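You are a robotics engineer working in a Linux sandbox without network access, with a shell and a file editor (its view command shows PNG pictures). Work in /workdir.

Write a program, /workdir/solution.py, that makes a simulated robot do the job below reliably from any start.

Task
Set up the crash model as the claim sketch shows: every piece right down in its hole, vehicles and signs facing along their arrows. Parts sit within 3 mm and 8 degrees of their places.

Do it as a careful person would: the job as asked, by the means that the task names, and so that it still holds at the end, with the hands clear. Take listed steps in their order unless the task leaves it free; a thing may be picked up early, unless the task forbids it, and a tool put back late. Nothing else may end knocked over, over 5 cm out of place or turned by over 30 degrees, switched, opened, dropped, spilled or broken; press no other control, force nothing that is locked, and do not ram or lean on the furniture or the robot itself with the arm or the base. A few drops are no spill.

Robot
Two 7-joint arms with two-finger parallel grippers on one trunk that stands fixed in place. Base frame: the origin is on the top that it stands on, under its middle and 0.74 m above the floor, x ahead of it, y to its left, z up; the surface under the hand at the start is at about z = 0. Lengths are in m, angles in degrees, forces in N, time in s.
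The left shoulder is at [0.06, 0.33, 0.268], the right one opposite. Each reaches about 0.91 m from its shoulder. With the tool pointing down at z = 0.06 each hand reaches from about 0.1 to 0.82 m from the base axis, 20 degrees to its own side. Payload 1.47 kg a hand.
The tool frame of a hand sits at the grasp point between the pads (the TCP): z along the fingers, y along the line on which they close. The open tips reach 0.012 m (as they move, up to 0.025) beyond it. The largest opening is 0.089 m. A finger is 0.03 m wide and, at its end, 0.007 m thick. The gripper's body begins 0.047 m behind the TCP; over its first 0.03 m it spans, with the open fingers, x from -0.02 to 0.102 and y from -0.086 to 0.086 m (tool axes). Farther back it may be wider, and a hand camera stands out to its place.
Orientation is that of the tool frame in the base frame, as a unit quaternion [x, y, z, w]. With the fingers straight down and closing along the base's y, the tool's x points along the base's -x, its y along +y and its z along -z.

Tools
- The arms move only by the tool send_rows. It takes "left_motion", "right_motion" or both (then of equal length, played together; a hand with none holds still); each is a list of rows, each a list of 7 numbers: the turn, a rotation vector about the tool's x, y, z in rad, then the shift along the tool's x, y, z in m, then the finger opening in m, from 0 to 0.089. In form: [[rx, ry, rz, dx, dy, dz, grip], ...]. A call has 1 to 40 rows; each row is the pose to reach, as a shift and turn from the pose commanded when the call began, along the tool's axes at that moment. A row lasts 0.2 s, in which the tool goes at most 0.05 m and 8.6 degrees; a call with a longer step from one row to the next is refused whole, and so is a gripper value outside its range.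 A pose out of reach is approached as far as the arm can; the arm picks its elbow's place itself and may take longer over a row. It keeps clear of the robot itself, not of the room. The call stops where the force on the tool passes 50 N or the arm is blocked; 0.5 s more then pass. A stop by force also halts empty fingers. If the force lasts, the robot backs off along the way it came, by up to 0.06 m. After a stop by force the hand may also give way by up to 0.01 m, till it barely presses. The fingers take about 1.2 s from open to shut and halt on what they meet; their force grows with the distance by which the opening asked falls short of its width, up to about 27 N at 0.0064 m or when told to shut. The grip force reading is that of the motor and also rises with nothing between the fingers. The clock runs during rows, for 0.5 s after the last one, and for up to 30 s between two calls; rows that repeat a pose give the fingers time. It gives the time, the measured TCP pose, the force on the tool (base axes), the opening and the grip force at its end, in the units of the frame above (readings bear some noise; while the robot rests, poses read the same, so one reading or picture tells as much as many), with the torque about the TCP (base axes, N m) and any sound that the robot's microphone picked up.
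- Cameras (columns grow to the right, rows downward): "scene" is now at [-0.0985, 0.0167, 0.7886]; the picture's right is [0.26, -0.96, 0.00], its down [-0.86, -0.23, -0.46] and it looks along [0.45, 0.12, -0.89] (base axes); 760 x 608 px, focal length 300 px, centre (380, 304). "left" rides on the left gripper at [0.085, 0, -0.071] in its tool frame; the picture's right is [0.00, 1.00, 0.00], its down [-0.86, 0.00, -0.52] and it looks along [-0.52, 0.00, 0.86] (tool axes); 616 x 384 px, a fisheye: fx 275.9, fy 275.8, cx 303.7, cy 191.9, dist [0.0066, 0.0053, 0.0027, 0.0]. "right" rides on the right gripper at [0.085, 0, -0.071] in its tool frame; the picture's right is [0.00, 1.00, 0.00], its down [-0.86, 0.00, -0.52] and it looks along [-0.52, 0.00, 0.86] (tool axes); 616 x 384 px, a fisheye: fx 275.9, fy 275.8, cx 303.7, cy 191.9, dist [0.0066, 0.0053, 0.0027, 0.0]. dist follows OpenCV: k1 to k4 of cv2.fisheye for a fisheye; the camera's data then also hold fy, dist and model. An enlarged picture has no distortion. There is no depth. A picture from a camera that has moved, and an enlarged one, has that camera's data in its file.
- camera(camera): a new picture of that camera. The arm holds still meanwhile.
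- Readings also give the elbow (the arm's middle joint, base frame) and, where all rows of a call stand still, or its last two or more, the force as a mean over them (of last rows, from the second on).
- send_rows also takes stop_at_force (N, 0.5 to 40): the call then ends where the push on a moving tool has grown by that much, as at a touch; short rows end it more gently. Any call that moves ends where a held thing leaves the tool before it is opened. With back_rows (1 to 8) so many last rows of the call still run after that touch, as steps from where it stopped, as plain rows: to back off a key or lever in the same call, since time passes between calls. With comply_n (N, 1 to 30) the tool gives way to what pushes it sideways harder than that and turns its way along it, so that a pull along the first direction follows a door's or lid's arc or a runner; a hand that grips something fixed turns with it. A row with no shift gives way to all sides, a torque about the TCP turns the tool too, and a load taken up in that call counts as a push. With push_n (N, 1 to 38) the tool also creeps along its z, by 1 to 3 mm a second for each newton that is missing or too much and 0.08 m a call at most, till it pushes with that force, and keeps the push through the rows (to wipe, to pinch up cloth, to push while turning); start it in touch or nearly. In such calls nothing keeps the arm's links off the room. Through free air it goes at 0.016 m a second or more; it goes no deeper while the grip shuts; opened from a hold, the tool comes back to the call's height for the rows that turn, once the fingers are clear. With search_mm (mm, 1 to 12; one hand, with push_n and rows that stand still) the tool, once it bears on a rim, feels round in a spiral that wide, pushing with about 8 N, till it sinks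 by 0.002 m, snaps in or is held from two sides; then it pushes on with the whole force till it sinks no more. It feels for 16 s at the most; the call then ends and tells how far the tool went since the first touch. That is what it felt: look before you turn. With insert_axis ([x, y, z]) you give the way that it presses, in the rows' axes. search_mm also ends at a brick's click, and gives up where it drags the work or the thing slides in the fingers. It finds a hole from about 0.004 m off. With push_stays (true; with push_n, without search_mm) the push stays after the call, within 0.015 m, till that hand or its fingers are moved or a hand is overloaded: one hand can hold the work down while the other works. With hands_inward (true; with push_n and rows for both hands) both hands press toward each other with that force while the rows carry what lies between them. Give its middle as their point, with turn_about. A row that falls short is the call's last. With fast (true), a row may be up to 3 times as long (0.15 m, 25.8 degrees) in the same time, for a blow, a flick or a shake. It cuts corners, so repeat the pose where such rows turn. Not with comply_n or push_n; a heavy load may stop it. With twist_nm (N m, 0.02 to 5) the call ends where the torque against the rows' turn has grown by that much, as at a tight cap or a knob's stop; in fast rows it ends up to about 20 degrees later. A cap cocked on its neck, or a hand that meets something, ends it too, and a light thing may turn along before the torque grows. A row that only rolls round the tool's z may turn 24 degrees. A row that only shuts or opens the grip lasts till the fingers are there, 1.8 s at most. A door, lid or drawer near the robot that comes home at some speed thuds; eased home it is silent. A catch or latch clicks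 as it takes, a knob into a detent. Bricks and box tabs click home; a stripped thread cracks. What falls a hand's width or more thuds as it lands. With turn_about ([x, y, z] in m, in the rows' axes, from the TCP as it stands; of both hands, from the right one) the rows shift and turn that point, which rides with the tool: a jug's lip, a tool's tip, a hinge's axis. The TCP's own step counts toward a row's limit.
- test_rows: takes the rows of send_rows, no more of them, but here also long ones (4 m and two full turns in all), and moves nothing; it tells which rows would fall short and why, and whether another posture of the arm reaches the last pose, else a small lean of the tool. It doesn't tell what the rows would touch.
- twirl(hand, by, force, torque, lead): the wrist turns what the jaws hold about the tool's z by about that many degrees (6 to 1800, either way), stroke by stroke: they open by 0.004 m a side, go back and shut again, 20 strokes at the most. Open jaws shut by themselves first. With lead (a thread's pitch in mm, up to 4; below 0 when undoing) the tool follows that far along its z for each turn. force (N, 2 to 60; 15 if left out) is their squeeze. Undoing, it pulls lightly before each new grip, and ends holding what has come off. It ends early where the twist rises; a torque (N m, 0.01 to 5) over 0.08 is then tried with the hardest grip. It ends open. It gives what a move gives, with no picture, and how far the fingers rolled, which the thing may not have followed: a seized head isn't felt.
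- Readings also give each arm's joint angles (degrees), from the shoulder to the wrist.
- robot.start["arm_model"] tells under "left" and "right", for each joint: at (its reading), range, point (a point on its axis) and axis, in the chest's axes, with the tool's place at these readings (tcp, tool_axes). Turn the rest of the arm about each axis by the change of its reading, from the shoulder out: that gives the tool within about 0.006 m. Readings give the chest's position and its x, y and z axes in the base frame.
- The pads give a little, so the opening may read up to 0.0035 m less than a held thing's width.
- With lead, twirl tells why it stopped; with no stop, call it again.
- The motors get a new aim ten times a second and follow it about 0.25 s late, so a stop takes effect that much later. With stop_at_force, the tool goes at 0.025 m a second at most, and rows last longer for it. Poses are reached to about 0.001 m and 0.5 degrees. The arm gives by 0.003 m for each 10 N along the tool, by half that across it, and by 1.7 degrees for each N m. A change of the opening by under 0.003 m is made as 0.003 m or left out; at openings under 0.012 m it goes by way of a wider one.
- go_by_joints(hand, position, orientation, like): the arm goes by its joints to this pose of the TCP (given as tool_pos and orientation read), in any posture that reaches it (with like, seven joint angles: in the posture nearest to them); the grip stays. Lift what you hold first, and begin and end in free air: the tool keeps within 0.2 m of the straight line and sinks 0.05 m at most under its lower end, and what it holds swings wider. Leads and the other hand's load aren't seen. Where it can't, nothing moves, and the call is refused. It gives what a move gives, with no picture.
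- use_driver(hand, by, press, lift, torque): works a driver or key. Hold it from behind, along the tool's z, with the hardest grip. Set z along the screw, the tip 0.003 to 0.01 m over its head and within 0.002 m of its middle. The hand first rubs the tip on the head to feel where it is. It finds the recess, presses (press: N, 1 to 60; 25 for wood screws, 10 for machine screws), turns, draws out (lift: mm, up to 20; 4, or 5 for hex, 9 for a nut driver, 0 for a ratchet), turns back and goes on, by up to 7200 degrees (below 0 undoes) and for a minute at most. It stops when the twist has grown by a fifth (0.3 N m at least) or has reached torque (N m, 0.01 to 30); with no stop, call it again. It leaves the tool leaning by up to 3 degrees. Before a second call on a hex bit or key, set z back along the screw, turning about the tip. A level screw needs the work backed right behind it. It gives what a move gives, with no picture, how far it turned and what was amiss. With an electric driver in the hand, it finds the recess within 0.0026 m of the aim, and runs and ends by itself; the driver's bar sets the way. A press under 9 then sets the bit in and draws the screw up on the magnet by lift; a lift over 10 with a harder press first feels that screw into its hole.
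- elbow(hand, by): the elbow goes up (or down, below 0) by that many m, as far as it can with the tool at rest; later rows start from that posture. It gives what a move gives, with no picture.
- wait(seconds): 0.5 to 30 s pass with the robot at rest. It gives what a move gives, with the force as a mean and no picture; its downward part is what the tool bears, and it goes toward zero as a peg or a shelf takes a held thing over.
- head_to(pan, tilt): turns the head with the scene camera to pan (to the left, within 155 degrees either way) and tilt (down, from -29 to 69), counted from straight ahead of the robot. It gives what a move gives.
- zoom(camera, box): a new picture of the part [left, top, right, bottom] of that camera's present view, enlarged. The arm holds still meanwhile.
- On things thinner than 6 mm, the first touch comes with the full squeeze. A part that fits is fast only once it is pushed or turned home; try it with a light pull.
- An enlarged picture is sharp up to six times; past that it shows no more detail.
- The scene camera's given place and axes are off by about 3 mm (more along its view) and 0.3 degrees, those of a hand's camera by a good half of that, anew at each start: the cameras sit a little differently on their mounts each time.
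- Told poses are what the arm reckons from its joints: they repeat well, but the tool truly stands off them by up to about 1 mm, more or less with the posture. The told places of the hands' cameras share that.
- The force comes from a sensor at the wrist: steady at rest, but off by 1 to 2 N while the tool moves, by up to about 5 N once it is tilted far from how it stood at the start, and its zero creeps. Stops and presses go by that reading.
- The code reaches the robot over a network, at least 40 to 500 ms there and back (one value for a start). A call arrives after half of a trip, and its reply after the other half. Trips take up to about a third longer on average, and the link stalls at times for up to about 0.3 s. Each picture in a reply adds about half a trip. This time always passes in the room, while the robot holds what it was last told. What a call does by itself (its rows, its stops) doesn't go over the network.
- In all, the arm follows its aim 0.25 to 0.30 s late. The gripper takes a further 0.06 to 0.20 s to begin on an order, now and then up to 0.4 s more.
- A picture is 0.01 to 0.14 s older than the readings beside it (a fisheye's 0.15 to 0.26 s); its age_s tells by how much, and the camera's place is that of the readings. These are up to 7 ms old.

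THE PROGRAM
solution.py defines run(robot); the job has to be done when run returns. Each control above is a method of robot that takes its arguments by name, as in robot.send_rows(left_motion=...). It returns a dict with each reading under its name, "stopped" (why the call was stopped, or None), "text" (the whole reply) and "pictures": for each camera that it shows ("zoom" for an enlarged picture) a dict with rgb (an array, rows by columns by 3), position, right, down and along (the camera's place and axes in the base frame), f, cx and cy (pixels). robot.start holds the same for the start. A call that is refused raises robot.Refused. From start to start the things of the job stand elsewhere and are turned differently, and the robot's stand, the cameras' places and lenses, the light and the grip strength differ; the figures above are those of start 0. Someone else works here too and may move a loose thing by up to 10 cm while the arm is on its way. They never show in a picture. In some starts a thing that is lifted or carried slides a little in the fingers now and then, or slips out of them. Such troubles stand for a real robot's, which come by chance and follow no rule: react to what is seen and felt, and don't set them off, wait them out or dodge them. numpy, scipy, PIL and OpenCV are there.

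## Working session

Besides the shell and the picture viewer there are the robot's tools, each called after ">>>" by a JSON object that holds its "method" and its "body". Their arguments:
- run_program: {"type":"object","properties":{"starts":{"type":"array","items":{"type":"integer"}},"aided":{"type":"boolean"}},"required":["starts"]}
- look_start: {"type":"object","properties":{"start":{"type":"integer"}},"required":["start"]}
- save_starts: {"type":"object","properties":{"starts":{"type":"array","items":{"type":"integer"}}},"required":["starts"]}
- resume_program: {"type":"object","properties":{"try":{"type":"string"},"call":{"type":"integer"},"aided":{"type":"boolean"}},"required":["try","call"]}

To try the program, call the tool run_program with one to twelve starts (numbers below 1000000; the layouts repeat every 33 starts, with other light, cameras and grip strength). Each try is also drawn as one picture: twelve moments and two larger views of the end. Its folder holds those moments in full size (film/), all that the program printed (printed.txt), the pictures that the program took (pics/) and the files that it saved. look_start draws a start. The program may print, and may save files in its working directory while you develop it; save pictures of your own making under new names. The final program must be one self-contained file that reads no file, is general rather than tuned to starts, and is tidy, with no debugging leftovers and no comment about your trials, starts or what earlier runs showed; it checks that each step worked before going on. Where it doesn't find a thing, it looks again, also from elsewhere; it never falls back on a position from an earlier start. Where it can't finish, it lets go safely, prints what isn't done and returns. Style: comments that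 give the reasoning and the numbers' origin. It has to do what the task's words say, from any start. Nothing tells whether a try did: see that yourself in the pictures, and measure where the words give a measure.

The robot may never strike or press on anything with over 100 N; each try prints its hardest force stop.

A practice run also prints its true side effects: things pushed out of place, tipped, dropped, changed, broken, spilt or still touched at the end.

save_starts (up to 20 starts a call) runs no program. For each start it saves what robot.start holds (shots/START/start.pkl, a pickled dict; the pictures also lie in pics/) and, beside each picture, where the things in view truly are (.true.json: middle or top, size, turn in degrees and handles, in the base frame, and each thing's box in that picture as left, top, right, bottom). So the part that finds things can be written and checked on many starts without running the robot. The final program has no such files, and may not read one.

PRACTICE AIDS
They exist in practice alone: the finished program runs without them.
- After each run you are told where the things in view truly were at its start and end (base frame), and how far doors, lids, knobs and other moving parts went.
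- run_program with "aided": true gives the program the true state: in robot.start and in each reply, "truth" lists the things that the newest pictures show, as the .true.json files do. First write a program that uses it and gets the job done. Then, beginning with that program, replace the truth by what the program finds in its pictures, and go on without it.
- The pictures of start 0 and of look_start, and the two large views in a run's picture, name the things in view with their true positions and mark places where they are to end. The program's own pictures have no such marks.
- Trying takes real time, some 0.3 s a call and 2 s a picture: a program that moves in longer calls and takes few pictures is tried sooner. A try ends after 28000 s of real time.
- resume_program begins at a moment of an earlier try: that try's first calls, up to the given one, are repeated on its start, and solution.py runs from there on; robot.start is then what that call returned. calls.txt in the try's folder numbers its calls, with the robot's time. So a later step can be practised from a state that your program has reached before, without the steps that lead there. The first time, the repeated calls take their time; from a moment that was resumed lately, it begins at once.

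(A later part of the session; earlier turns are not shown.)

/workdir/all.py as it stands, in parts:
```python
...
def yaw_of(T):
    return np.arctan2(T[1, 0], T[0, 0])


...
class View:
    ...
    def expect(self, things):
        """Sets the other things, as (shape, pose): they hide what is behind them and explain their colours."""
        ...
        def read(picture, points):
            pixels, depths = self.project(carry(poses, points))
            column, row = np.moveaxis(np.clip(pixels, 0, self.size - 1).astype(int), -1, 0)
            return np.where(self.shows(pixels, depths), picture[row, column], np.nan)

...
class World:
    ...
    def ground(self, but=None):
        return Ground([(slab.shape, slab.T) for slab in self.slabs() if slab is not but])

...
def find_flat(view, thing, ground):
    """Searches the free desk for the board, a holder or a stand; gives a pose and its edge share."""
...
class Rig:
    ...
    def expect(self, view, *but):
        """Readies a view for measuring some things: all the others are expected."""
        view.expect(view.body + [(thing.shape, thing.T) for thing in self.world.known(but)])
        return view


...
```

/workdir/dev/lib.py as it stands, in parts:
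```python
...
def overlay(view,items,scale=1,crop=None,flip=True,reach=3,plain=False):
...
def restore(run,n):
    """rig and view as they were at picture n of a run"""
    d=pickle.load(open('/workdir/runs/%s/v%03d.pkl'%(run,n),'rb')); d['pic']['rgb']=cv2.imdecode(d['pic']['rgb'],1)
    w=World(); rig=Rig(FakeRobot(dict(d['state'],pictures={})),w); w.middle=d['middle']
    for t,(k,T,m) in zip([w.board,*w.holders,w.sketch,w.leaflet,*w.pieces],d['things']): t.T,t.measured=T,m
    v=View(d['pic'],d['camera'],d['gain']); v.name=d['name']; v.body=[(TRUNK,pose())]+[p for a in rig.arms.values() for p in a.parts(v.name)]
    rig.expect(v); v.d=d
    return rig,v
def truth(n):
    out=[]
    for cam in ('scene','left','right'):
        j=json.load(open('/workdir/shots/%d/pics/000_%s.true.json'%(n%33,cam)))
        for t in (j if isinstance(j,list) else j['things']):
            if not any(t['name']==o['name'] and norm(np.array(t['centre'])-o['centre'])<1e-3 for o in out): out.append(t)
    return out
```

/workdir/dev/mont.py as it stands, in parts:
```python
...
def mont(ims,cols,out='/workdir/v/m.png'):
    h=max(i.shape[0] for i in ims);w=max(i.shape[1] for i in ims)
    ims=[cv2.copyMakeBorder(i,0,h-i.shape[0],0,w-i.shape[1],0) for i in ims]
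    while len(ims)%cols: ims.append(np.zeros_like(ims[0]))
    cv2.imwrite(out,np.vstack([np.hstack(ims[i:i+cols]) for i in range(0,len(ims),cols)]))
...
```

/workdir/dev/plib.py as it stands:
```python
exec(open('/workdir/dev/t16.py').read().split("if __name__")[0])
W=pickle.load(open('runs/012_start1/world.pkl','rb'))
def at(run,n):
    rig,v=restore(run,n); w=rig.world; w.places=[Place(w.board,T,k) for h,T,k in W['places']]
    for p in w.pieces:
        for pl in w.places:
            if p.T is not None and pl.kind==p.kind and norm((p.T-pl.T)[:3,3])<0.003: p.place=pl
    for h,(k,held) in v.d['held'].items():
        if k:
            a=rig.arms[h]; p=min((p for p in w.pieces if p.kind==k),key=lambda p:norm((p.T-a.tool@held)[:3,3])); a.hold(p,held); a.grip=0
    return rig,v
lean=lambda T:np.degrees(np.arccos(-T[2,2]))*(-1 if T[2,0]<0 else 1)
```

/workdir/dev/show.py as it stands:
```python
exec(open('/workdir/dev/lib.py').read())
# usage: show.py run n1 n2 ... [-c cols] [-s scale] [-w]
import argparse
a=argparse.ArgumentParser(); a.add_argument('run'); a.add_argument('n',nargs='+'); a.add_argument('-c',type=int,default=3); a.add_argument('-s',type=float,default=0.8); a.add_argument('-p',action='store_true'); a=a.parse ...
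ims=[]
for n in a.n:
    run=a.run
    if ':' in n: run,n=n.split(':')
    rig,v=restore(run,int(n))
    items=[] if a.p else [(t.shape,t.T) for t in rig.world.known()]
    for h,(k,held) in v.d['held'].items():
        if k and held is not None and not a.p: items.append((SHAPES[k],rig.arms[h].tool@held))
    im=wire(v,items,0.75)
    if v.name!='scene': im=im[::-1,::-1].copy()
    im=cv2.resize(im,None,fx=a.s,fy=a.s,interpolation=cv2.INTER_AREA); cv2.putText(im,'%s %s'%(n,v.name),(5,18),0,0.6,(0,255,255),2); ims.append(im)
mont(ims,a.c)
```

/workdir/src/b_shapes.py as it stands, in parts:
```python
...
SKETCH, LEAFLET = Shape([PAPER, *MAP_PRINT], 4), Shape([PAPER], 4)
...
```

View /workdir/runs/027_start117/film/06_451s.png

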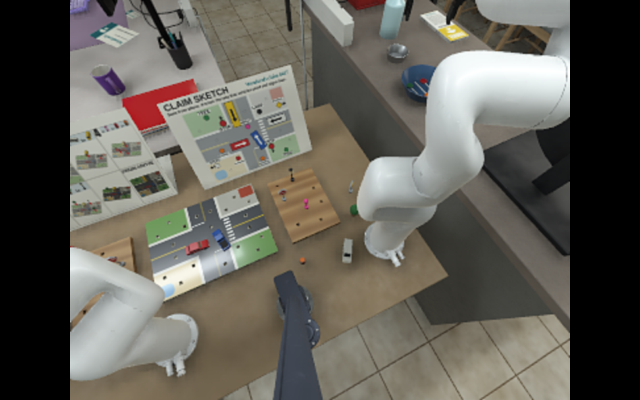

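```bash
cd /workdir; sed -n 1,60p runs/027_start117/log.txt | cut -c1-170; sed -n 200,260p src/f_world.py
```

```text
[1]   posture off [-20.  -0.  18.  -0.   3.   0.  -2.] links 100 mm
[1]   posture off [ 14.  -1. -12.   0.  -2.   0.   2.] links 100 mm
[1]   picture 1 scene t=20
[3] board (array([298.42, 170.67,  20.03]), 'yaw -90.0 share 0.91')
[4] sketch (array([487.94, -61.75,   3.34]), 'yaw -89.5 share 0.87')
[4] leaflet (array([478.4 , 407.54,  -0.2 ]), 'yaw -87.0 share 0.34')
[5] holder (array([ 288.87, -144.4 ,   17.29]), 'yaw -90.0 share 0.88')
[6] holder (array([535.09, 577.5 ,  17.88]), 'yaw 59.1 share 0.30')
[6]   picture 2 scene t=28
[6] leaflet (array([595.15, 408.95,  -0.02]), 'yaw -57.6 share 0.22')
[7] holder (array([338.38, 528.32,  17.93]), 'yaw -22.7 share 0.40')
[7]   picture 3 scene t=32
[8] leaflet (array([479.12, 407.38,  -0.31]), 'yaw -86.3 share 0.32')
[8] holder (array([520.18, 289.76,  18.04]), 'yaw -0.5 share 0.30')
[9]   picture 4 scene t=37
[9] leaflet (array([469.81, 396.13,   0.73]), 'yaw -87.5 share 0.37')
[10] holder (array([ 475.31, -144.28,   17.89]), 'yaw 89.8 share 0.45')
[10]   picture 5 left t=37
[10] leaflet (array([693.15, 655.38,   0.  ]), 'yaw -103.3 share 0.38')
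[11] holder (array([290.9 , 486.04,  17.73]), 'yaw -89.9 share 0.93')
[11]   picture 6 right t=37
[11] leaflet (array([ 652.3 , -688.37,   -0.36]), 'yaw -81.0 share 0.19')
[11]   posture off [-51. -13.  45.  -1.  35.   6. -31.] links 100 mm
[12]   picture 7 left t=48
[12] pads left [0.17 1.93 0.51] shares 0.76 0.91 [300.9  169.95  20.  ]
[12]   posture off [-15.   0.  13.  -1.   2.   0.  -2.] links 100 mm
[13]   posture off [-26.   1.  30.  -0. -10.   1.   7.] links 100 mm
[13]   bearings right [ 0.93 -1.12 -1.32] 0.2 deg
[13]   picture 8 right t=61
[14] pads right [0.06 1.12 0.2 ] shares 0.75 0.90 [299.12 170.02  20.  ]
[14]   posture off [ 14.  -1. -12.  -0.  -2.  -0.   2.] links 100 mm
[14]   bearings right [1.4 1.8 1.6] 0.3 deg
[14]   picture 9 scene t=71
[15] read car (-40, -22, 0) 0 match 0.89 lead 6281
[15] read pickup (33, -30, 15) 1 match 0.93 lead 5990
[15] read van (125, 22, 0) 2 match 0.84 lead 6852
[15] read bus (-22, 88, 0) 3 match 0.83 lead 6039
[15] read marker (12, 32, 0) 3 match 0.80 lead 0
[15] read hydrant (-66, -70, 0) 0 match 0.93 lead 0
[15] read barrel (-110, -22, 0) 0 match 0.80 lead 0
[15] read barrel (22, -105, 0) 0 match 0.79 lead 0
[15] read stop sign (-66, 70, 0) 1 match 0.82 lead 6507
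[15] read stop sign (72, -70, 0) 3 match 0.83 lead 6408
[15] read speed sign (-150, -70, 0) 2 match 0.79 lead 7412
[15] read school sign (150, 70, 0) 0 match 0.88 lead 6286
[15] read tree (-110, 105, 0) 3 match 1.00 lead 0
[15] read tree (125, -105, 0) 0 match 1.00 lead 0
[15] read lamp (72, 70, 0) 0 match 0.98 lead 0
[16]   picture 10 scene t=71
[16]   still there? board 0.91
[16]   still there? holder 0.91
[16]   still there? holder 0.93
[16]   still there? sketch 0.78
[16]   picture 11 scene t=71
[16]   picture 12 scene t=71
[16]   picture 13 scene t=71
[16]   picture 14 scene t=71
[16]   picture 15 scene t=71
[16]   picture 16 scene t=71
[16]   picture 17 scene t=71
        if thing.kind == "holder":
            return view.holder_score(poses, 3 * mm * MM)
        return view.colour_score(shape, poses, round(mm * px))

    scores, fits = score(poses, 6), []
    for _ in range(6):
        T = poses[np.argmax(scores)]
        scores[(norm(poses[:, :3, 3] - T[:3, 3]) < 0.04) & (angle_between(poses, T) < 20 * DEG)] = -np.inf
        T, _ = climb(partial(score, mm=2), shape, T, [0.012, 0.012, 0], [0, 0, 4 * DEG], rounds=4)
        T, share = fit_flat(view, thing, T, [int(np.clip(mm * px, 3, 24)) for mm in (14, 8, 4, 2)])
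        fits.append((share ** 2 * score(T[None], 2)[0], T, share))
    return max(fits, key=lambda fit: fit[0])[1:]


def colour_cast(view, board_pose):
    """Gains that even out a camera's colour cast and brightness, from the board's greys; None if too few show."""
    points = grid(np.arange(-175, 176, 5.0), np.arange(-130, 131, 5.0), (0,)) * MM
    paint = BOARD.colours[BOARD.cast(points + Z * 0.01, -Z)[1]]
    seen, shows = view.sample(carry(board_pose, points))
    usable = shows & np.isin(paint, [COLOUR_INDEX[name] for name in ("road", "paving", "white")]) & (seen.max(1) < 235)
    if usable.sum() < 100:
        return None
    ratios = np.log(np.array(list(COLOURS.values()))[paint[usable]] / (seen[usable] + 1))
    brightness = np.percentile(ratios.mean(1), 65)        # glare brightens a part of the board
    return np.exp(np.median(ratios - ratios.mean(1, keepdims=True), 0) + np.clip(brightness, -0.25, 0.25))


def read_sketch(view, T):
    """What the sketch shows, as a set of (kind, hole, quarter turns), and whether all of it is beyond doubt.

    Each symbol is tried on each hole in each heading. Its merit is by how much it matches the
    picture better than the bare map does; the kit is then matched to the holes as a whole.
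    """
    palette, plain = np.array(list(COLOURS.values()), float), Shape(printed(street_map(*MAP_COLOURS)))

    def compared(points):
        """The colours that the bare map has at some points, and those seen there."""
        bare = palette[np.minimum(plain.colours[plain.cast(points + Z * 0.01, -Z)[1]], UNKNOWN - 1)]
        return bare, np.vstack([view.sample(carry(T @ MAP, part))[0] for part in np.array_split(points, 10)]) + 1

    # A median over 65 mm, which is more than twice a symbol's width, leaves only light and shadow.
    cells = np.arange(-175, 176, 5) * MM, np.arange(-130, 131, 5) * MM
    gains = np.divide(*compared(grid(*cells, (0,)))).reshape(*map(len, cells), 3)
    gain = RegularGridInterpolator(cells, median_filter(gains, (13, 13, 1)), "nearest", False, None)
    merits, matches = {}, {}
    for kind in set(KIT):
        points, colours = symbol(kind)
        on_map = carry(HOLE_POSES[:, None] @ QUARTER_TURNS, points).reshape(-1, 3)
        bare, seen = compared(on_map)
        seen = seen * gain(on_map[:, :2])
        drawn = np.minimum(norm(seen.reshape(len(HOLES), 4, -1, 3) - palette[colours]), 90)
        blank = np.minimum(norm(seen - bare), 90).reshape(drawn.shape)
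        merits[kind], matches[kind] = (blank - drawn).sum(2), (drawn < 60).mean(2)
    reading, clear = set(), True
    for k, hole in zip(*linear_sum_assignment([merits[kind].max(1) for kind in KIT], maximize=True)):
        kind = KIT[k]
        first, second = np.argsort(-merits[kind][hole])[:2]
        lead = merits[kind][hole, first] - merits[kind][hole, second]        # an arrow's head gives about 5000
        log("read", kind, HOLES[hole], first, "match %.2f lead %.0f" % (matches[kind][hole, first], lead))  #dbg
        clear &= matches[kind][hole, first] > 0.5 and (is_round(kind) or lead > 1500)
        reading.add((kind, hole, 0 if is_round(kind) else first))
```

```bash
cd /workdir; cat src/i_survey.py
```

```text
# ---------------------------------------------------------------- taking stock

# Large pieces are looked for first: once found, they can't be taken for smaller ones.
SEARCH_ORDER = [(*VEHICLES, "tree"), (*SIGNS, "marker", "barrel", "lamp"), ("hydrant",)]
SURE = 0.5     # least trust in a sighting


def alike(a, b):
    """Whether two pieces or sightings agree in kind and, to about 35 degrees, in stance and heading."""
    return a.kind == b.kind and (norm(a.T[:3, 2] - b.T[:3, 2]) if is_round(a.kind) else angle_between(a.T, b.T)) < 0.6


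class Survey:
    """Finds the things on the desk and keeps track of them."""

    def __init__(self, rig):
        self.rig, self.world = rig, rig.world
        self.mirages = []       # (kind, place) where a close look showed no such piece

    def take_stock(self):
        world = self.world
        for arm in self.rig.arms.values():        # straight up first: nothing is known of the desk yet
            arm.line(shifted(arm.aim, np.array([-0.05, 0, 0.12])))
        self.park()
        self.find_furnishings([world.board, world.sketch, world.leaflet, *world.holders])
        if world.board.T is None or world.sketch.T is None:
            raise Setback("the board or the sketch is not to be seen")
        pairs = [[world.board], [world.sketch, world.leaflet], world.holders]
        world.middle = np.median([np.mean([thing.T[1, 3] for thing in pair]) for pair in pairs
                                  if all(thing.T is not None for thing in pair)])
        seen = world.board.T
        for arm in self.rig.arms.values():
            with suppress(NoWay):        # piece and hole are measured in one picture, so most of the error cancels
                self.calibrate(arm)
            arm.park()
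        error = (world.board.T - seen)[:3, 3]        # the head's camera is off by what a hand's finds the board moved
        if norm(error) < 0.02:
            self.rig.scene_error = error
            for thing in world.known([world.board]):
                thing.T = flat_pose(thing, *(thing.T[:3, 3] + error)[:2], yaw_of(thing.T))
        self.read_sketch()
        self.complete()

    def park(self):
        for arm in self.rig.arms.values():
            arm.park()

    def wide_views(self):
        """Ever other views of the desk as a whole."""
        for pan in (None, 0, 25, -25):
            if pan is not None:
                self.rig.turn_head(pan)
            yield self.rig.look("scene", np.array([0.3, self.world.middle + (pan or 0) * 0.01, 0]), 480)
        for hand, side in SIDES.items():
            yield self.rig.look(hand, np.array([0.35, 0.3 * side, 0]), 330)

    def find_furnishings(self, missing):
        """Finds the board, stands or holders, wherever they are on the desk; tells whether all were found."""
        for view in self.wide_views():
            for thing in list(missing):
                T, share = find_flat(self.rig.expect(view, thing), thing, self.world.ground(thing))
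                log(thing.kind, None if T is None else (T[:3, 3] / MM, "yaw %.1f share %.2f" % (yaw_of(T) / DEG, share)))  #dbg
                if share > 0.5:
                    self.world.shift(thing, T)
                    missing = [other for other in missing if other is not thing]
                    if thing is self.world.board:
                        self.balance(view)
            if not missing:
                return True
        return False

    def check_furnishings(self):
        """Clears the view and finds again whichever of the board, holders and stands has been moved."""
        self.park()
        world, view = self.world, next(self.wide_views())
        moved = []
        for thing in world.known(world.pieces):
            _, share = fit_flat(self.rig.expect(view, thing), thing, thing.T, (5, 3, 2), 4 * MM)
            log("  still there?", thing.kind, "%.2f" % share)  #dbg
            if share < 0.35:
                moved.append(thing)
        if moved:
            self.find_furnishings(moved)

    def balance(self, view):
        """Takes the colour cast out of a view, and of that camera's later ones."""
        gain = colour_cast(self.rig.expect(view, self.world.board), self.world.board.T)
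        if gain is not None:
            self.rig.gains[view.name] = self.rig.gains[view.name] * gain
            view.tint(gain)

    def calibrate(self, arm):
        """Measures how a hand's camera sits on its mount.

        Where the pads show gives that across the line of sight, the board's known height along it.
        """
        board = self.world.board
        self.go_and_see(arm, board.T[:3, 3], 0.3)
        view = self.rig.expect(self.rig.look(arm.hand, carry(arm.tool, Z * 0.02), 520), board)
        T, board_share = fit_edges(BOARD, board.T, view, stiffness(0.01, 2 * DEG), (16, 8, 4, 3))
        self.balance(view)
        view.expect([])
        fingers, prior = Shape(finger_parts(arm.gap)[:4]), stiffness(3 * MM, 0.05 * DEG)
        starts = shifted(arm.tool, grid((-3, 0, 3), (-6, -3, 0, 3, 6), (-3, 0, 3)) * MM @ view.camera[:3, :3].T)
        fits = [fit_edges(fingers, start, view, prior, (12, 8, 4, 3), arm.tool) for start in starts]
        pads, share = max(fits, key=lambda fit: fit[1])
        if min(share, board_share) > 0.55:
            error, sight = arm.tool[:3, 3] - pads[:3, 3], carry(arm.tool, Z * 0.005) - view.origin
            error += sight * (BOARD_TOP - T[2, 3] - error[2]) / sight[2]
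            arm.camera_error = arm.tool[:3, :3].T @ error
            board.T = flat_pose(board, *(T[:3, 3] + error)[:2], yaw_of(T))
        log("pads", arm.hand, arm.camera_error / MM, "shares %.2f %.2f" % (share, board_share), board.T[:3, 3] / MM)  #dbg

    def read_sketch(self):
        """Reads the sketch with one camera after another, till a reading leaves no doubt or two agree."""
        world, readings = self.world, []
        for camera in ("scene", "right", "left") * 2:
            middle = carry(world.sketch.T @ MAP, np.zeros(3))
            if camera != "scene":
                with suppress(NoWay):
                    self.go_and_see(self.rig.arms[camera], middle, 0.36, (50, 35, 65), towards=-world.sketch.T[:3, 1])
            elif readings:        # it may have been moved
                self.check_furnishings()
                middle, readings = carry(world.sketch.T @ MAP, np.zeros(3)), []
            view = self.rig.expect(self.rig.look(camera, middle, 1200 if camera == "scene" else 450), world.sketch)
            T = fit_edges(SKETCH, world.sketch.T, view, stiffness(0.01, 2 * DEG), (12, 8, 5, 3, 3))[0]
            reading, clear = read_sketch(view, T)
            self.park()
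            if clear or reading in readings:
                world.places = [Place(world.board, HOLE_POSES[hole] @ QUARTER_TURNS[turns], kind)
                                for kind, hole, turns in sorted(reading)]
                return
            readings.append(reading)
        raise Setback("the sketch can't be read")

    def viewpoints(self, arm, point, distance, heights, towards):
        """Tool poses from which the hand's camera has a free sight of a point, the handiest first.

        `heights` are elevations in degrees, in order of preference; `towards` is a preferred side.
        """
        obstacles = self.world.obstacles() + arm.robot_blocks()
        points, room = gripper_balls(round(FULLY_OPEN / MM), False)
        options = []
        for rank, azimuth in product(range(len(heights)), np.arange(0, 360, 30) * DEG):
            elevation = heights[rank] * DEG
            outward = turn(Z * azimuth) @ (np.cos(elevation), 0, np.sin(elevation))
            right = turn(Z * azimuth) @ -Y
            camera = pose(np.column_stack([right, np.cross(right, outward), -outward]), point + distance * outward)
            T = camera @ inverse(CAMERA)
            cost = arm.posture(T, obstacles)[1]
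            if np.isfinite(cost) and clearance(obstacles + KEPT_FREE, carry(T, points), room) > 0.025:
                sight = point + np.arange(0.055, distance, 0.01)[:, None] * outward
                hidden = clearance(obstacles, sight) < 0.012
                cost += 0.5 * rank + 4 * hidden + 0.3 * angle_between(T, arm.tool) - 4 * outward @ towards
                options.append((cost, T))
        return [T for _, T in sorted(options, key=lambda option: option[0])]

    def go_and_see(self, arm, point, distance, heights=(65, 80, 50), towards=np.zeros(3)):
        arm.other.park()
        for T in self.viewpoints(arm, point, distance, heights, towards)[:4]:
            try:
                return arm.travel(T, FULLY_OPEN)
            except NoWay:
                continue
        raise NoWay("no viewpoint can be reached")

    def send_a_camera(self, point, distance, **wishes):
        """Brings the handier arm's camera to see a point; gives that arm, or None."""
        for arm in sorted(self.rig.arms.values(), key=lambda arm: -point[1] * SIDES[arm.hand] - 0.1 * arm.other.parked):
            try:
                self.go_and_see(arm, point, distance, **wishes)
                return arm
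            except NoWay:
                continue
        return None

    def lost(self):
        return [piece for piece in self.world.pieces if piece.T is None]

    def spot(self, views, any_way=False, sure=SURE):
        """Looks for the lost pieces in some views."""
        ground = self.world.ground()
        for kinds in SEARCH_ORDER:
            found = [sighting for kind in kinds if any(piece.kind == kind for piece in self.lost()) for view in views
                     for sighting in sightings(self.rig.expect(view), kind, ground, self.world.on_desk, any_way)]
            found = [sighting for sighting in found if sighting.trust > sure + self.mistrust(sighting)]
            for sighting in sorted(found, key=lambda sighting: -sighting.merit):
                piece = next((piece for piece in self.lost() if piece.kind == sighting.kind), None)
                if piece:
                    self.rig.expect(sighting.view)        # what has been found since may explain it
                    sighting.weigh()
                    if sighting.trust > sure and all(norm(other.centre - sighting.centre) > 0.018
                                                     for other in self.world.known() if other in self.world.pieces):
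                        piece.T, piece.measured, piece.place = sighting.T, False, None
                        log("  found", piece.kind, sighting.view.name, "%.2f" % sighting.trust, (piece.centre / MM).round(), "up %.2f" % piece.T[2, 2])  #dbg

    def mistrust(self, sighting):
        """Where a close look has shown no such piece, a sighting has to be surer, above all one from the head."""
        reach, weight = (0.04, 0.3) if sighting.view.name == "scene" else (0.02, 0.1)
        return weight * sum(norm(place - sighting.centre) < reach
                            for kind, place in self.mirages if kind == sighting.kind)

    def search(self):
        """Searches the desk till no piece is lost: from the head, then by hand where the head can't see.

        A second round looks at everything by hand, also for pieces that lean on something.
        """
        desk = grid(np.arange(-0.04, 0.62, 0.02), self.world.middle + np.arange(-0.6, 0.61, 0.02), (0.025,))
        desk = desk[self.world.on_desk(desk)]
        self.check_furnishings()
        views = [self.rig.look("scene", np.array([x, self.world.middle + y, 0]), 1600)
                 for x, y in product((0.07, 0.25, 0.47), (-0.45, -0.15, 0.15, 0.45))]
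        self.spot(views)
        self.spot(views)        # with most things explained, the faint ones stand out
        for thorough in (False, True):
            unseen = desk if thorough else self.beyond(desk, views)
            while self.lost() and len(unseen):
                crowd = norm(unseen[:, None] - unseen) < 0.11
                near = crowd[np.argmax(crowd.sum(1))]
                point = unseen[near].mean(0)
                unseen = unseen[~near]
                arm = self.send_a_camera(point, 0.38)
                if arm:
                    view = self.rig.look(arm.hand, point, 720)
                    self.spot([view], thorough, SURE - 0.1 * thorough)
                    unseen = self.beyond(unseen, [view])
            if not thorough:
                self.spot(views, True)

    def beyond(self, points, views):
        """Those points round which no view would show a whole piece."""
        for view in views:
            around = points[:, None] + 0.025 * np.array([X, -X, Y, -Y]) + 0.03 * Z
            points = points[~self.rig.expect(view).shows(*view.project(around)).all(1)]
        return points

    def examine(self, piece, view, reach=0.045):
        """Measures a piece in a close view, against the poses and kinds that it could be taken for.

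        Tells whether it is there, within `reach` of where it was thought to be.
        """
        ground, centre = self.world.ground(), piece.centre
        self.rig.expect(view, piece)
        kinds = SIGNS if piece.kind in SIGNS and not piece.measured else [piece.kind]
        found = [rival for kind in kinds for rival in with_rivals(Sighting(view, kind, ground, piece.T), ground)]
        if not piece.measured or found[0].trust < 0.75:
            for kind in kinds:
                found += with_rivals(Sighting(view, kind, ground, drawn_to_colours(view, kind, piece.T)), ground)
                found += sightings(view, kind, ground, lambda points: norm((points - centre)[:, :2]) < reach, True, 2)
        # Neither a near tie nor a view of a sign's edge is a reason to doubt what was seen before.
        as_before = [other for other in found
                     if piece.measured and alike(other, piece) and norm(other.centre - centre) < 0.01]
        if any(other.trust > 0.7 for other in as_before):
            found = [other for other in found if other.plain or other in as_before]
        best = max(found, key=lambda sighting: sighting.merit * (1.2 if sighting in as_before else 1))
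        log("  examined", piece.kind, "as", best.kind, "%.2f" % best.trust, (best.centre / MM).round(1), "moved %.1f" % (norm(best.centre - centre) / MM), "up %.2f gap %.1f" % (best.T[2, 2], best.gap / MM), "plain" if best.plain else "")  #dbg
        if best.kind != piece.kind or best.trust < SURE:
            return False
        rivals = [other.merit for other in found if not alike(other, best)]
        log("    rival %.2f" % (max(rivals, default=0) / best.merit))  #dbg
        piece.T = self.trued(best)
        piece.measured = best in as_before or (best.plain and max(rivals, default=0) < 0.8 * best.merit)
        for place in self.world.free_places(piece.kind):
            off = inverse(place.T) @ piece.T
            aligned = off[2, 2] > 0.98 and (is_round(piece.kind) or off[0, 0] > 0.98)
            if piece.measured and aligned and norm(off[:3, 3]) < 5 * MM:
                self.accept(piece, place, view)
        return True

    def trued(self, sighting):
        """A piece that seems nearly upright, or a sign nearly at rest, is so exactly.

        A round one in a hole is turned as the hole is.
        """
        T, view, shape, ground = sighting.T, sighting.view, SHAPES[sighting.kind], self.world.ground()
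        up = max(postures(sighting.kind, False)[:, 2], key=T[2, :3].dot) if sighting.kind in SIGNS else Z
        if up @ T[2, :3] < np.cos(8 * DEG):
            return T
        R, doubt = turn(np.cross(T[:3, :3] @ up, Z)) @ T[:3, :3], 5 * DEG
        if is_round(sighting.kind) and ground.seated(T):
            slab = self.world.slab_under(T[:3, 3])
            hole = min(slab.T @ holes_of(slab), key=lambda hole: norm((hole - T)[:3, 3]))
            R, doubt = turn(Z * yaw_of(hole)), 0.2 * DEG
        exact, share = fit_edges(shape, pose(R, T[:3, 3]), view, stiffness(4 * MM, (0.2 * DEG, 0.2 * DEG, doubt)),
                                 view.reaches(T[:3, 3], 1.5, 1, 0.7), gap_below=ground.gap_below(shape))
        log("    trued %.2f -> %.2f" % (sighting.share, share), (exact - T)[:3, 3] / MM)  #dbg
        return exact if share > sighting.share - 0.12 else T

    def sits_in(self, piece, place, view):
        """Whether a piece shows right down in a place, and not back to front.

        The peg ties it to the hole, so how far it shows from there gives its height. The limits are
        the task's 3 mm and 8 degrees, less what the measure may be off by.
        """
        self.rig.expect(view, piece)
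        prior, reaches = stiffness((0.3 * MM, 0.3 * MM, 4 * MM), 2 * DEG), view.reaches(place.T[:3, 3], 3, 2, 1.2, 0.6)
        T, share = fit_edges(piece.shape, place.T, view, prior, reaches)
        off = inverse(place.T) @ T
        log("  sits?", piece.kind, view.name, "share %.2f" % share, off[:3, 3] / MM, turn_of(off[:3, :3]) / DEG)  #dbg
        if piece.kind in VEHICLES:
            _, backwards = fit_edges(piece.shape, place.T @ HALF_TURN, view, prior, reaches)
            if backwards > share + 0.05:
                return False
        if piece.kind in SIGNS and printed_side(view, T) < 0:
            return False
        off_turn = np.arccos(min(off[2, 2], 1)) if is_round(piece.kind) else angle_between(T, place.T)
        return share > 0.55 and norm(off[:2, 3]) < 2 * MM and abs(off[2, 3]) < 2.5 * MM and off_turn < 6 * DEG

    def accept(self, piece, place, view):
        """Counts a piece as being in a place if a view shows it there; tells whether it does."""
        if not self.sits_in(piece, place, view):
            return False
        piece.T, piece.measured, piece.place = place.T, True, place.drawn if place.kind else None
        return True

    def review(self):
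        """Checks from the head that all that has been placed is still there. What is in doubt gets a close look."""
        self.check_furnishings()
        board, unchecked = self.world.board, [piece for piece in self.world.pieces if piece.place]
        for corner in grid((-0.08, 0.08), (-0.06, 0.06), (0.03,)):
            view = self.rig.look("scene", carry(board.T, corner), 1800)
            if self.refit(board, view, 4 * MM):
                unchecked = [piece for piece in unchecked
                             if not (self.shows_well(piece, view) and self.sits_in(piece, piece.place, view))]
        for piece in unchecked:
            piece.measured, piece.place = False, None
        self.complete()

    def shows_well(self, piece, view):
        """Whether a view shows most of a piece and, of a sign, which side is its face."""
        shows = self.rig.expect(view, piece).shows(*view.project(carry(piece.T, piece.shape.corners)), 8)
        return shows.mean() > 0.7 and (piece.kind not in SIGNS or printed_side(view, piece.T) > 0)

    def close_up(self, arm, piece, margin=0.03):
        """A picture of a piece with a margin round it, as far as the camera can enlarge (sixfold)."""
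        self.rig.rest()
        distance = norm(piece.centre - carry(arm.tool, CAMERA[:3, 3]))
        return self.rig.look(arm.hand, piece.centre, min(1600, 308 * distance / (piece.shape.radius + margin)))

    def in_sight(self, arm, piece):
        """Whether a hand's camera, where it is, has a good view of a piece."""
        camera = arm.tool @ CAMERA
        sight = piece.centre - camera[:3, 3]
        way = camera[:3, 3] + sight * np.linspace(0, 1, 40)[:, None]
        fingers = gripper_shape(round(arm.gap / MM), False)
        rays = (carry(piece.T, piece.shape.corners) - camera[:3, 3]) @ arm.tool[:3, :3]
        return (norm(sight) < 0.36 and unit(sight) @ camera[:3, 2] > np.cos(30 * DEG)
                and clearance(self.world.obstacles([piece]) + TRUNK_BLOCKS, way[:-4]) > 0.01
                and not np.isfinite(fingers.cast(CAMERA[:3, 3], rays)[0]).any())

    def confirm(self, piece, attempt):
        """Looks closely at a piece, each attempt from another side, and at what else is in doubt there."""
        side = np.zeros(3) if attempt == 0 else turn(Z * attempt * 110 * DEG) @ X
        if piece.kind in SIGNS and piece.T[2, 2] > 0.7:        # a sign that stands is best seen from before or behind
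            side += 0.7 * piece.T[:3, 0] * np.sign(piece.T[0, 0] * -1)
        arm = self.send_a_camera(piece.centre, 0.25, heights=(55, 70, 45), towards=side)
        if arm is None:
            return self.give_up_on(piece)
        for other in self.world.pieces:
            if other.T is not None and not other.measured and (other is piece or self.in_sight(arm, other)):
                view = self.close_up(arm, other)
                self.refit_slabs(view)
                if not self.examine(other, view) and other is piece:
                    self.give_up_on(piece)
                    self.spot([view], True)

    def give_up_on(self, piece):
        """The piece isn't where it was thought to be. Only a surer sighting there will count from now on."""
        self.mirages.append((piece.kind, piece.centre))
        piece.lose()

    def refit(self, slab, view, doubt):
        """Corrects the board or a holder by what shows of it in a view; tells whether that fits."""
        T, share = fit_flat(self.rig.expect(view, slab), slab, slab.T, (24, 12, 6, 4, 3), doubt)
        log("    refit", slab.kind, "share %.2f" % share, (T - slab.T)[:3, 3] / MM, turn_of(T[:3, :3] @ slab.T[:3, :3].T) / DEG)  #dbg
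        if share > 0.55:
            slab.T = T
            for piece in self.world.pieces:
                if piece.place:
                    piece.T = piece.place.T
        return share > 0.55

    def refit_slabs(self, view):
        for slab in self.world.slabs():
            if len(self.rig.expect(view, slab).outline(slab.shape, slab.T, 100)[0]) > 25:
                self.refit(slab, view, 4 * MM)

    def complete(self):
        """Searches and looks till every piece is known for sure, or three rounds are spent."""
        for attempt in range(3):
            if self.lost():
                self.search()
            for piece in sorted(self.world.pieces, key=lambda piece: 0 if piece.T is None else -piece.centre[1]):
                if piece.T is not None and not piece.measured:
                    self.confirm(piece, attempt)
```

```bash
cd /workdir; for r in runs/02[4-7]_start*; do echo $r $(grep -m8 "] leaflet" $r/log.txt | sed 's/.*share \([0-9.]*\).*/\1/' | tr '\n' ' '); done; python dev/show.py 027_start117 1 2 3 4 5 -c 3 -s 0.7; grep -n "LEAFLET" src/*.py
```

```text
runs/024_start10 0.78
runs/024_start11 0.61
runs/024_start18 0.89
runs/024_start20 0.46 0.22 0.23 0.73
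runs/024_start29 0.71
runs/024_start7 0.38 0.23 0.20 0.62
runs/024_start9 0.69
runs/025_start20
runs/026_start14 0.38 0.88
runs/026_start15 0.86
runs/026_start16 0.96
runs/026_start17 0.86
runs/026_start21 0.89
runs/026_start29 0.87
runs/026_start31 0.91
runs/027_start103 0.59
runs/027_start109 0.76
runs/027_start110 0.40 0.29 0.29 0.39 0.25 0.15
runs/027_start117 0.34 0.22 0.32 0.37 0.38 0.19
runs/027_start119 0.74
runs/027_start124 0.83
runs/027_start129 0.87
src/b_shapes.py:145:SKETCH, LEAFLET = Shape([PAPER, *MAP_PRINT], 4), Shape([PAPER], 4)
src/b_shapes.py:147:LEAFLET_AND_DESK = Shape([PAPER, ("desk", box((-240, 240), (-45, 40), (-1, 0)))])
src/f_world.py:76:    if shape in (SKETCH, LEAFLET):
src/f_world.py:120:        self.sketch, self.leaflet = Thing("sketch", SKETCH), Thing("leaflet", LEAFLET)
src/f_world.py:186:    shape = LEAFLET_AND_DESK if thing.kind == "leaflet" else thing.shapegrep: runs/025_start20/log.txt: No such file or directory
```

View /workdir/v/m.png

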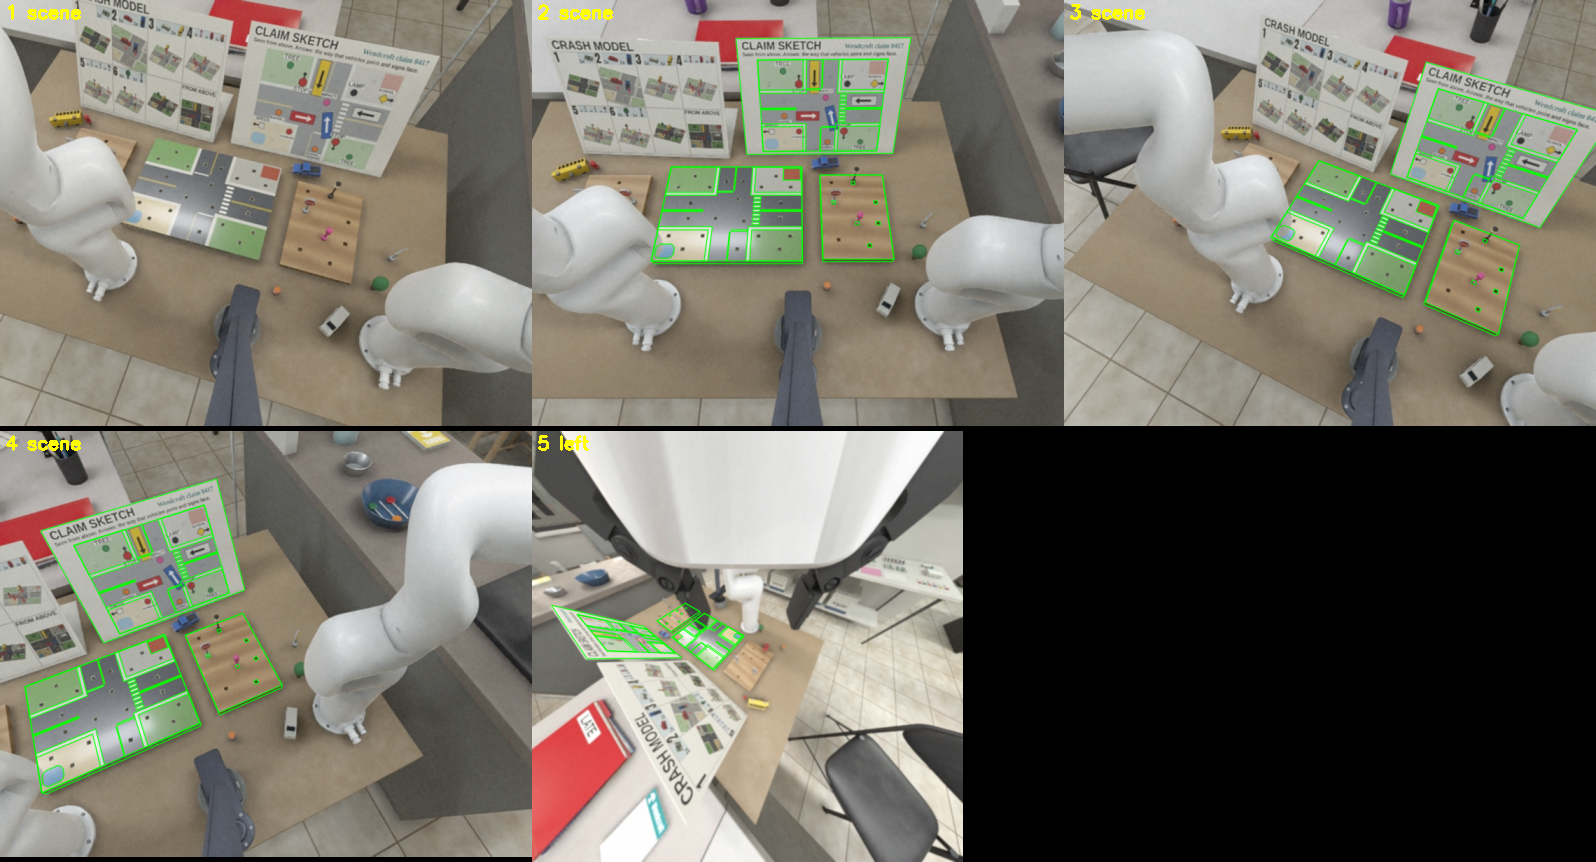

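```bash
cd /workdir; sed -n 128,175p src/b_shapes.py; cat > /tmp/t2.py <<'E'
exec(open('/workdir/dev/plib.py').read())
ims=[]
for run,n,s in [('027_start117',1,117),('027_start117',2,117),('027_start110',1,110),('027_start110',2,110),('024_start7',1,7),('024_start20',1,20)]:
    rig,v=restore(run,n); w=rig.world
    print([ (t['name'],t['centre'],t.get('size'),t.get('turn')) for t in truth(s) if 'leaf' in t['name'] or 'sketch' in t['name'] or 'sheet' in t['name'] or 'instr' in t['name']])
    T,share=find_flat(rig.expect(v,w.leaflet),w.leaflet,w.ground(w.leaflet))
    print(run,n,T[:3,3],np.degrees(yaw_of(T)),share)
    ims.append(overlay(v,[(LEAFLET,T)],1,flip=False,reach=3))
mont(ims,3)
E
python /tmp/t2.py
```

```text
    pond = np.vstack([corner + (x, y, 0) for x in (-161, -144) for y in (-114.8, -105.6)])
    return Shape([("paper", box((-180, 180), (-135, 135), (-20, 0))), *printed(patches), ("pond", pond)], 2.5)


BOARD = board_shape()
# The holes that both holders have.
HOLDER_HOLES = np.array([(3, 95, 0), (-52, 35, 0), (57.5, 35, 0), (5, -25, 0), (57.5, -25, 0), (30, -85, 0)])
HOLDER = Shape([("brown", box((-85, 85), (-120, 120), (-18, 0))), *printed([("wood", (-85, 85), (-120, 120), 0)]),
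                *printed([("brown", (x - 4.7, x + 4.7), (y - 4.7, y + 4.7), 1) for x, y, _ in HOLDER_HOLES])], 3)

# The sketch and the leaflet are A3 sheets that lean back. A stand's origin is on the desk under the
# middle of the sheet's lower edge. The map is printed at 0.9 of the board's size.
SHEET = pose(turn(X * 60 * DEG), Z * 3 * MM)
MAP = SHEET @ pose(position=Y * 130 * MM) @ np.diag([0.9, 0.9, 1, 1])
PAPER = ("paper", carry(SHEET, box((-210, 210), (0, 299), (-2, 0)) * MM) / MM)
MAP_COLOURS = ("pale road", "pale lawn", "pale paving", "pale sand")
MAP_PRINT = [(colour, carry(MAP, points * MM) / MM) for colour, points in printed(street_map(*MAP_COLOURS))]
SKETCH, LEAFLET = Shape([PAPER, *MAP_PRINT], 4), Shape([PAPER], 4)
# Paper alone would match any white thing behind the desk; the desk before it pins it down.
LEAFLET_AND_DESK = Shape([PAPER, ("desk", box((-240, 240), (-45, 40), (-1, 0)))])


def arrow(tail, tip, head, width):
    """Shaft and head of an arrow along x."""
    neck = tip - head
    return [grid((tail, neck), (-0.18 * width, 0.18 * width)), [(neck, -width / 2), (neck, width / 2), (tip, 0)]]


def symbol(kind):
    """How the sketch draws a kind, heading along x: points (mm on the map) and their colours."""
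    disc = lathe((8.5, 0))[:, :2]
    colour, outline = {
        "car": ("red", None), "pickup": ("blue", None), "van": ("white", None), "bus": ("yellow", None),
        "marker": ("pink", disc), "hydrant": ("red", disc), "barrel": ("orange", disc), "tree": ("green", disc),
        "lamp": ("black", disc), "stop sign": ("red", lathe((11.4, 0), sides=8)[:, :2]),
        "speed sign": ("white", grid((-8, 8), (-8, 8))),
        "school sign": ("yellow", [(11, 0), (0, 11), (-11, 0), (0, -11)]),
    }[kind]
    if outline is None:
        end = SHAPES[kind].corners[:, 0].max() / MM
        ink = "white" if colour in ("red", "blue") else "black"
        layers = [(colour, grid((-end, end), (-13.5, 13.5))), *((ink, part) for part in arrow(-20.3, 25.7, 12.3, 17))]
    else:
        layers = [*(("black", part) for part in arrow(0, 27, 9, 12) if "sign" in kind), (colour, outline)]
    flat = Shape([(shade, prism(part, (0, 1 + k))[:, [0, 2, 1]]) for k, (shade, part) in enumerate(layers)])
    points = grid(np.arange(-45, 46.0), np.arange(-14, 15.0), (0,)) * MM
    which = flat.cast(points + Z, -Z)[1]
    return points[which >= 0], flat.colours[which[which >= 0]]
[('claim sketch', [0.586, -0.062, 0.133], [0.42, 0.193, 0.265], None), ('leaflet', [0.579, 0.402, 0.133], [0.42, 0.193, 0.265], None)]
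027_start117 1 [ 0.487 -0.061  0.005] -89.50316276684553 0.9692050830634632
[('claim sketch', [0.586, -0.062, 0.133], [0.42, 0.193, 0.265], None), ('leaflet', [0.579, 0.402, 0.133], [0.42, 0.193, 0.265], None)]
027_start117 2 [ 0.595  0.409 -0.   ] -57.605765348359135 0.22372196739681677
[]
027_start110 1 [0.529 0.003 0.002] -89.74507689427229 0.9064564455179278
[]
027_start110 2 [0.653 0.488 0.   ] -64.65658544922906 0.2916089881955168
[('leaflet', [0.603, 0.346, 0.133], [0.42, 0.193, 0.265], None)]
024_start7 1 [ 0.514 -0.162  0.005] -86.6755121246215 0.9727380332045217
[('claim sketch', [0.613, -0.179, 0.133], [0.42, 0.193, 0.265], None)]
024_start20 1 [ 0.518 -0.17   0.002] -93.23410604985953 0.9619880153238421
```

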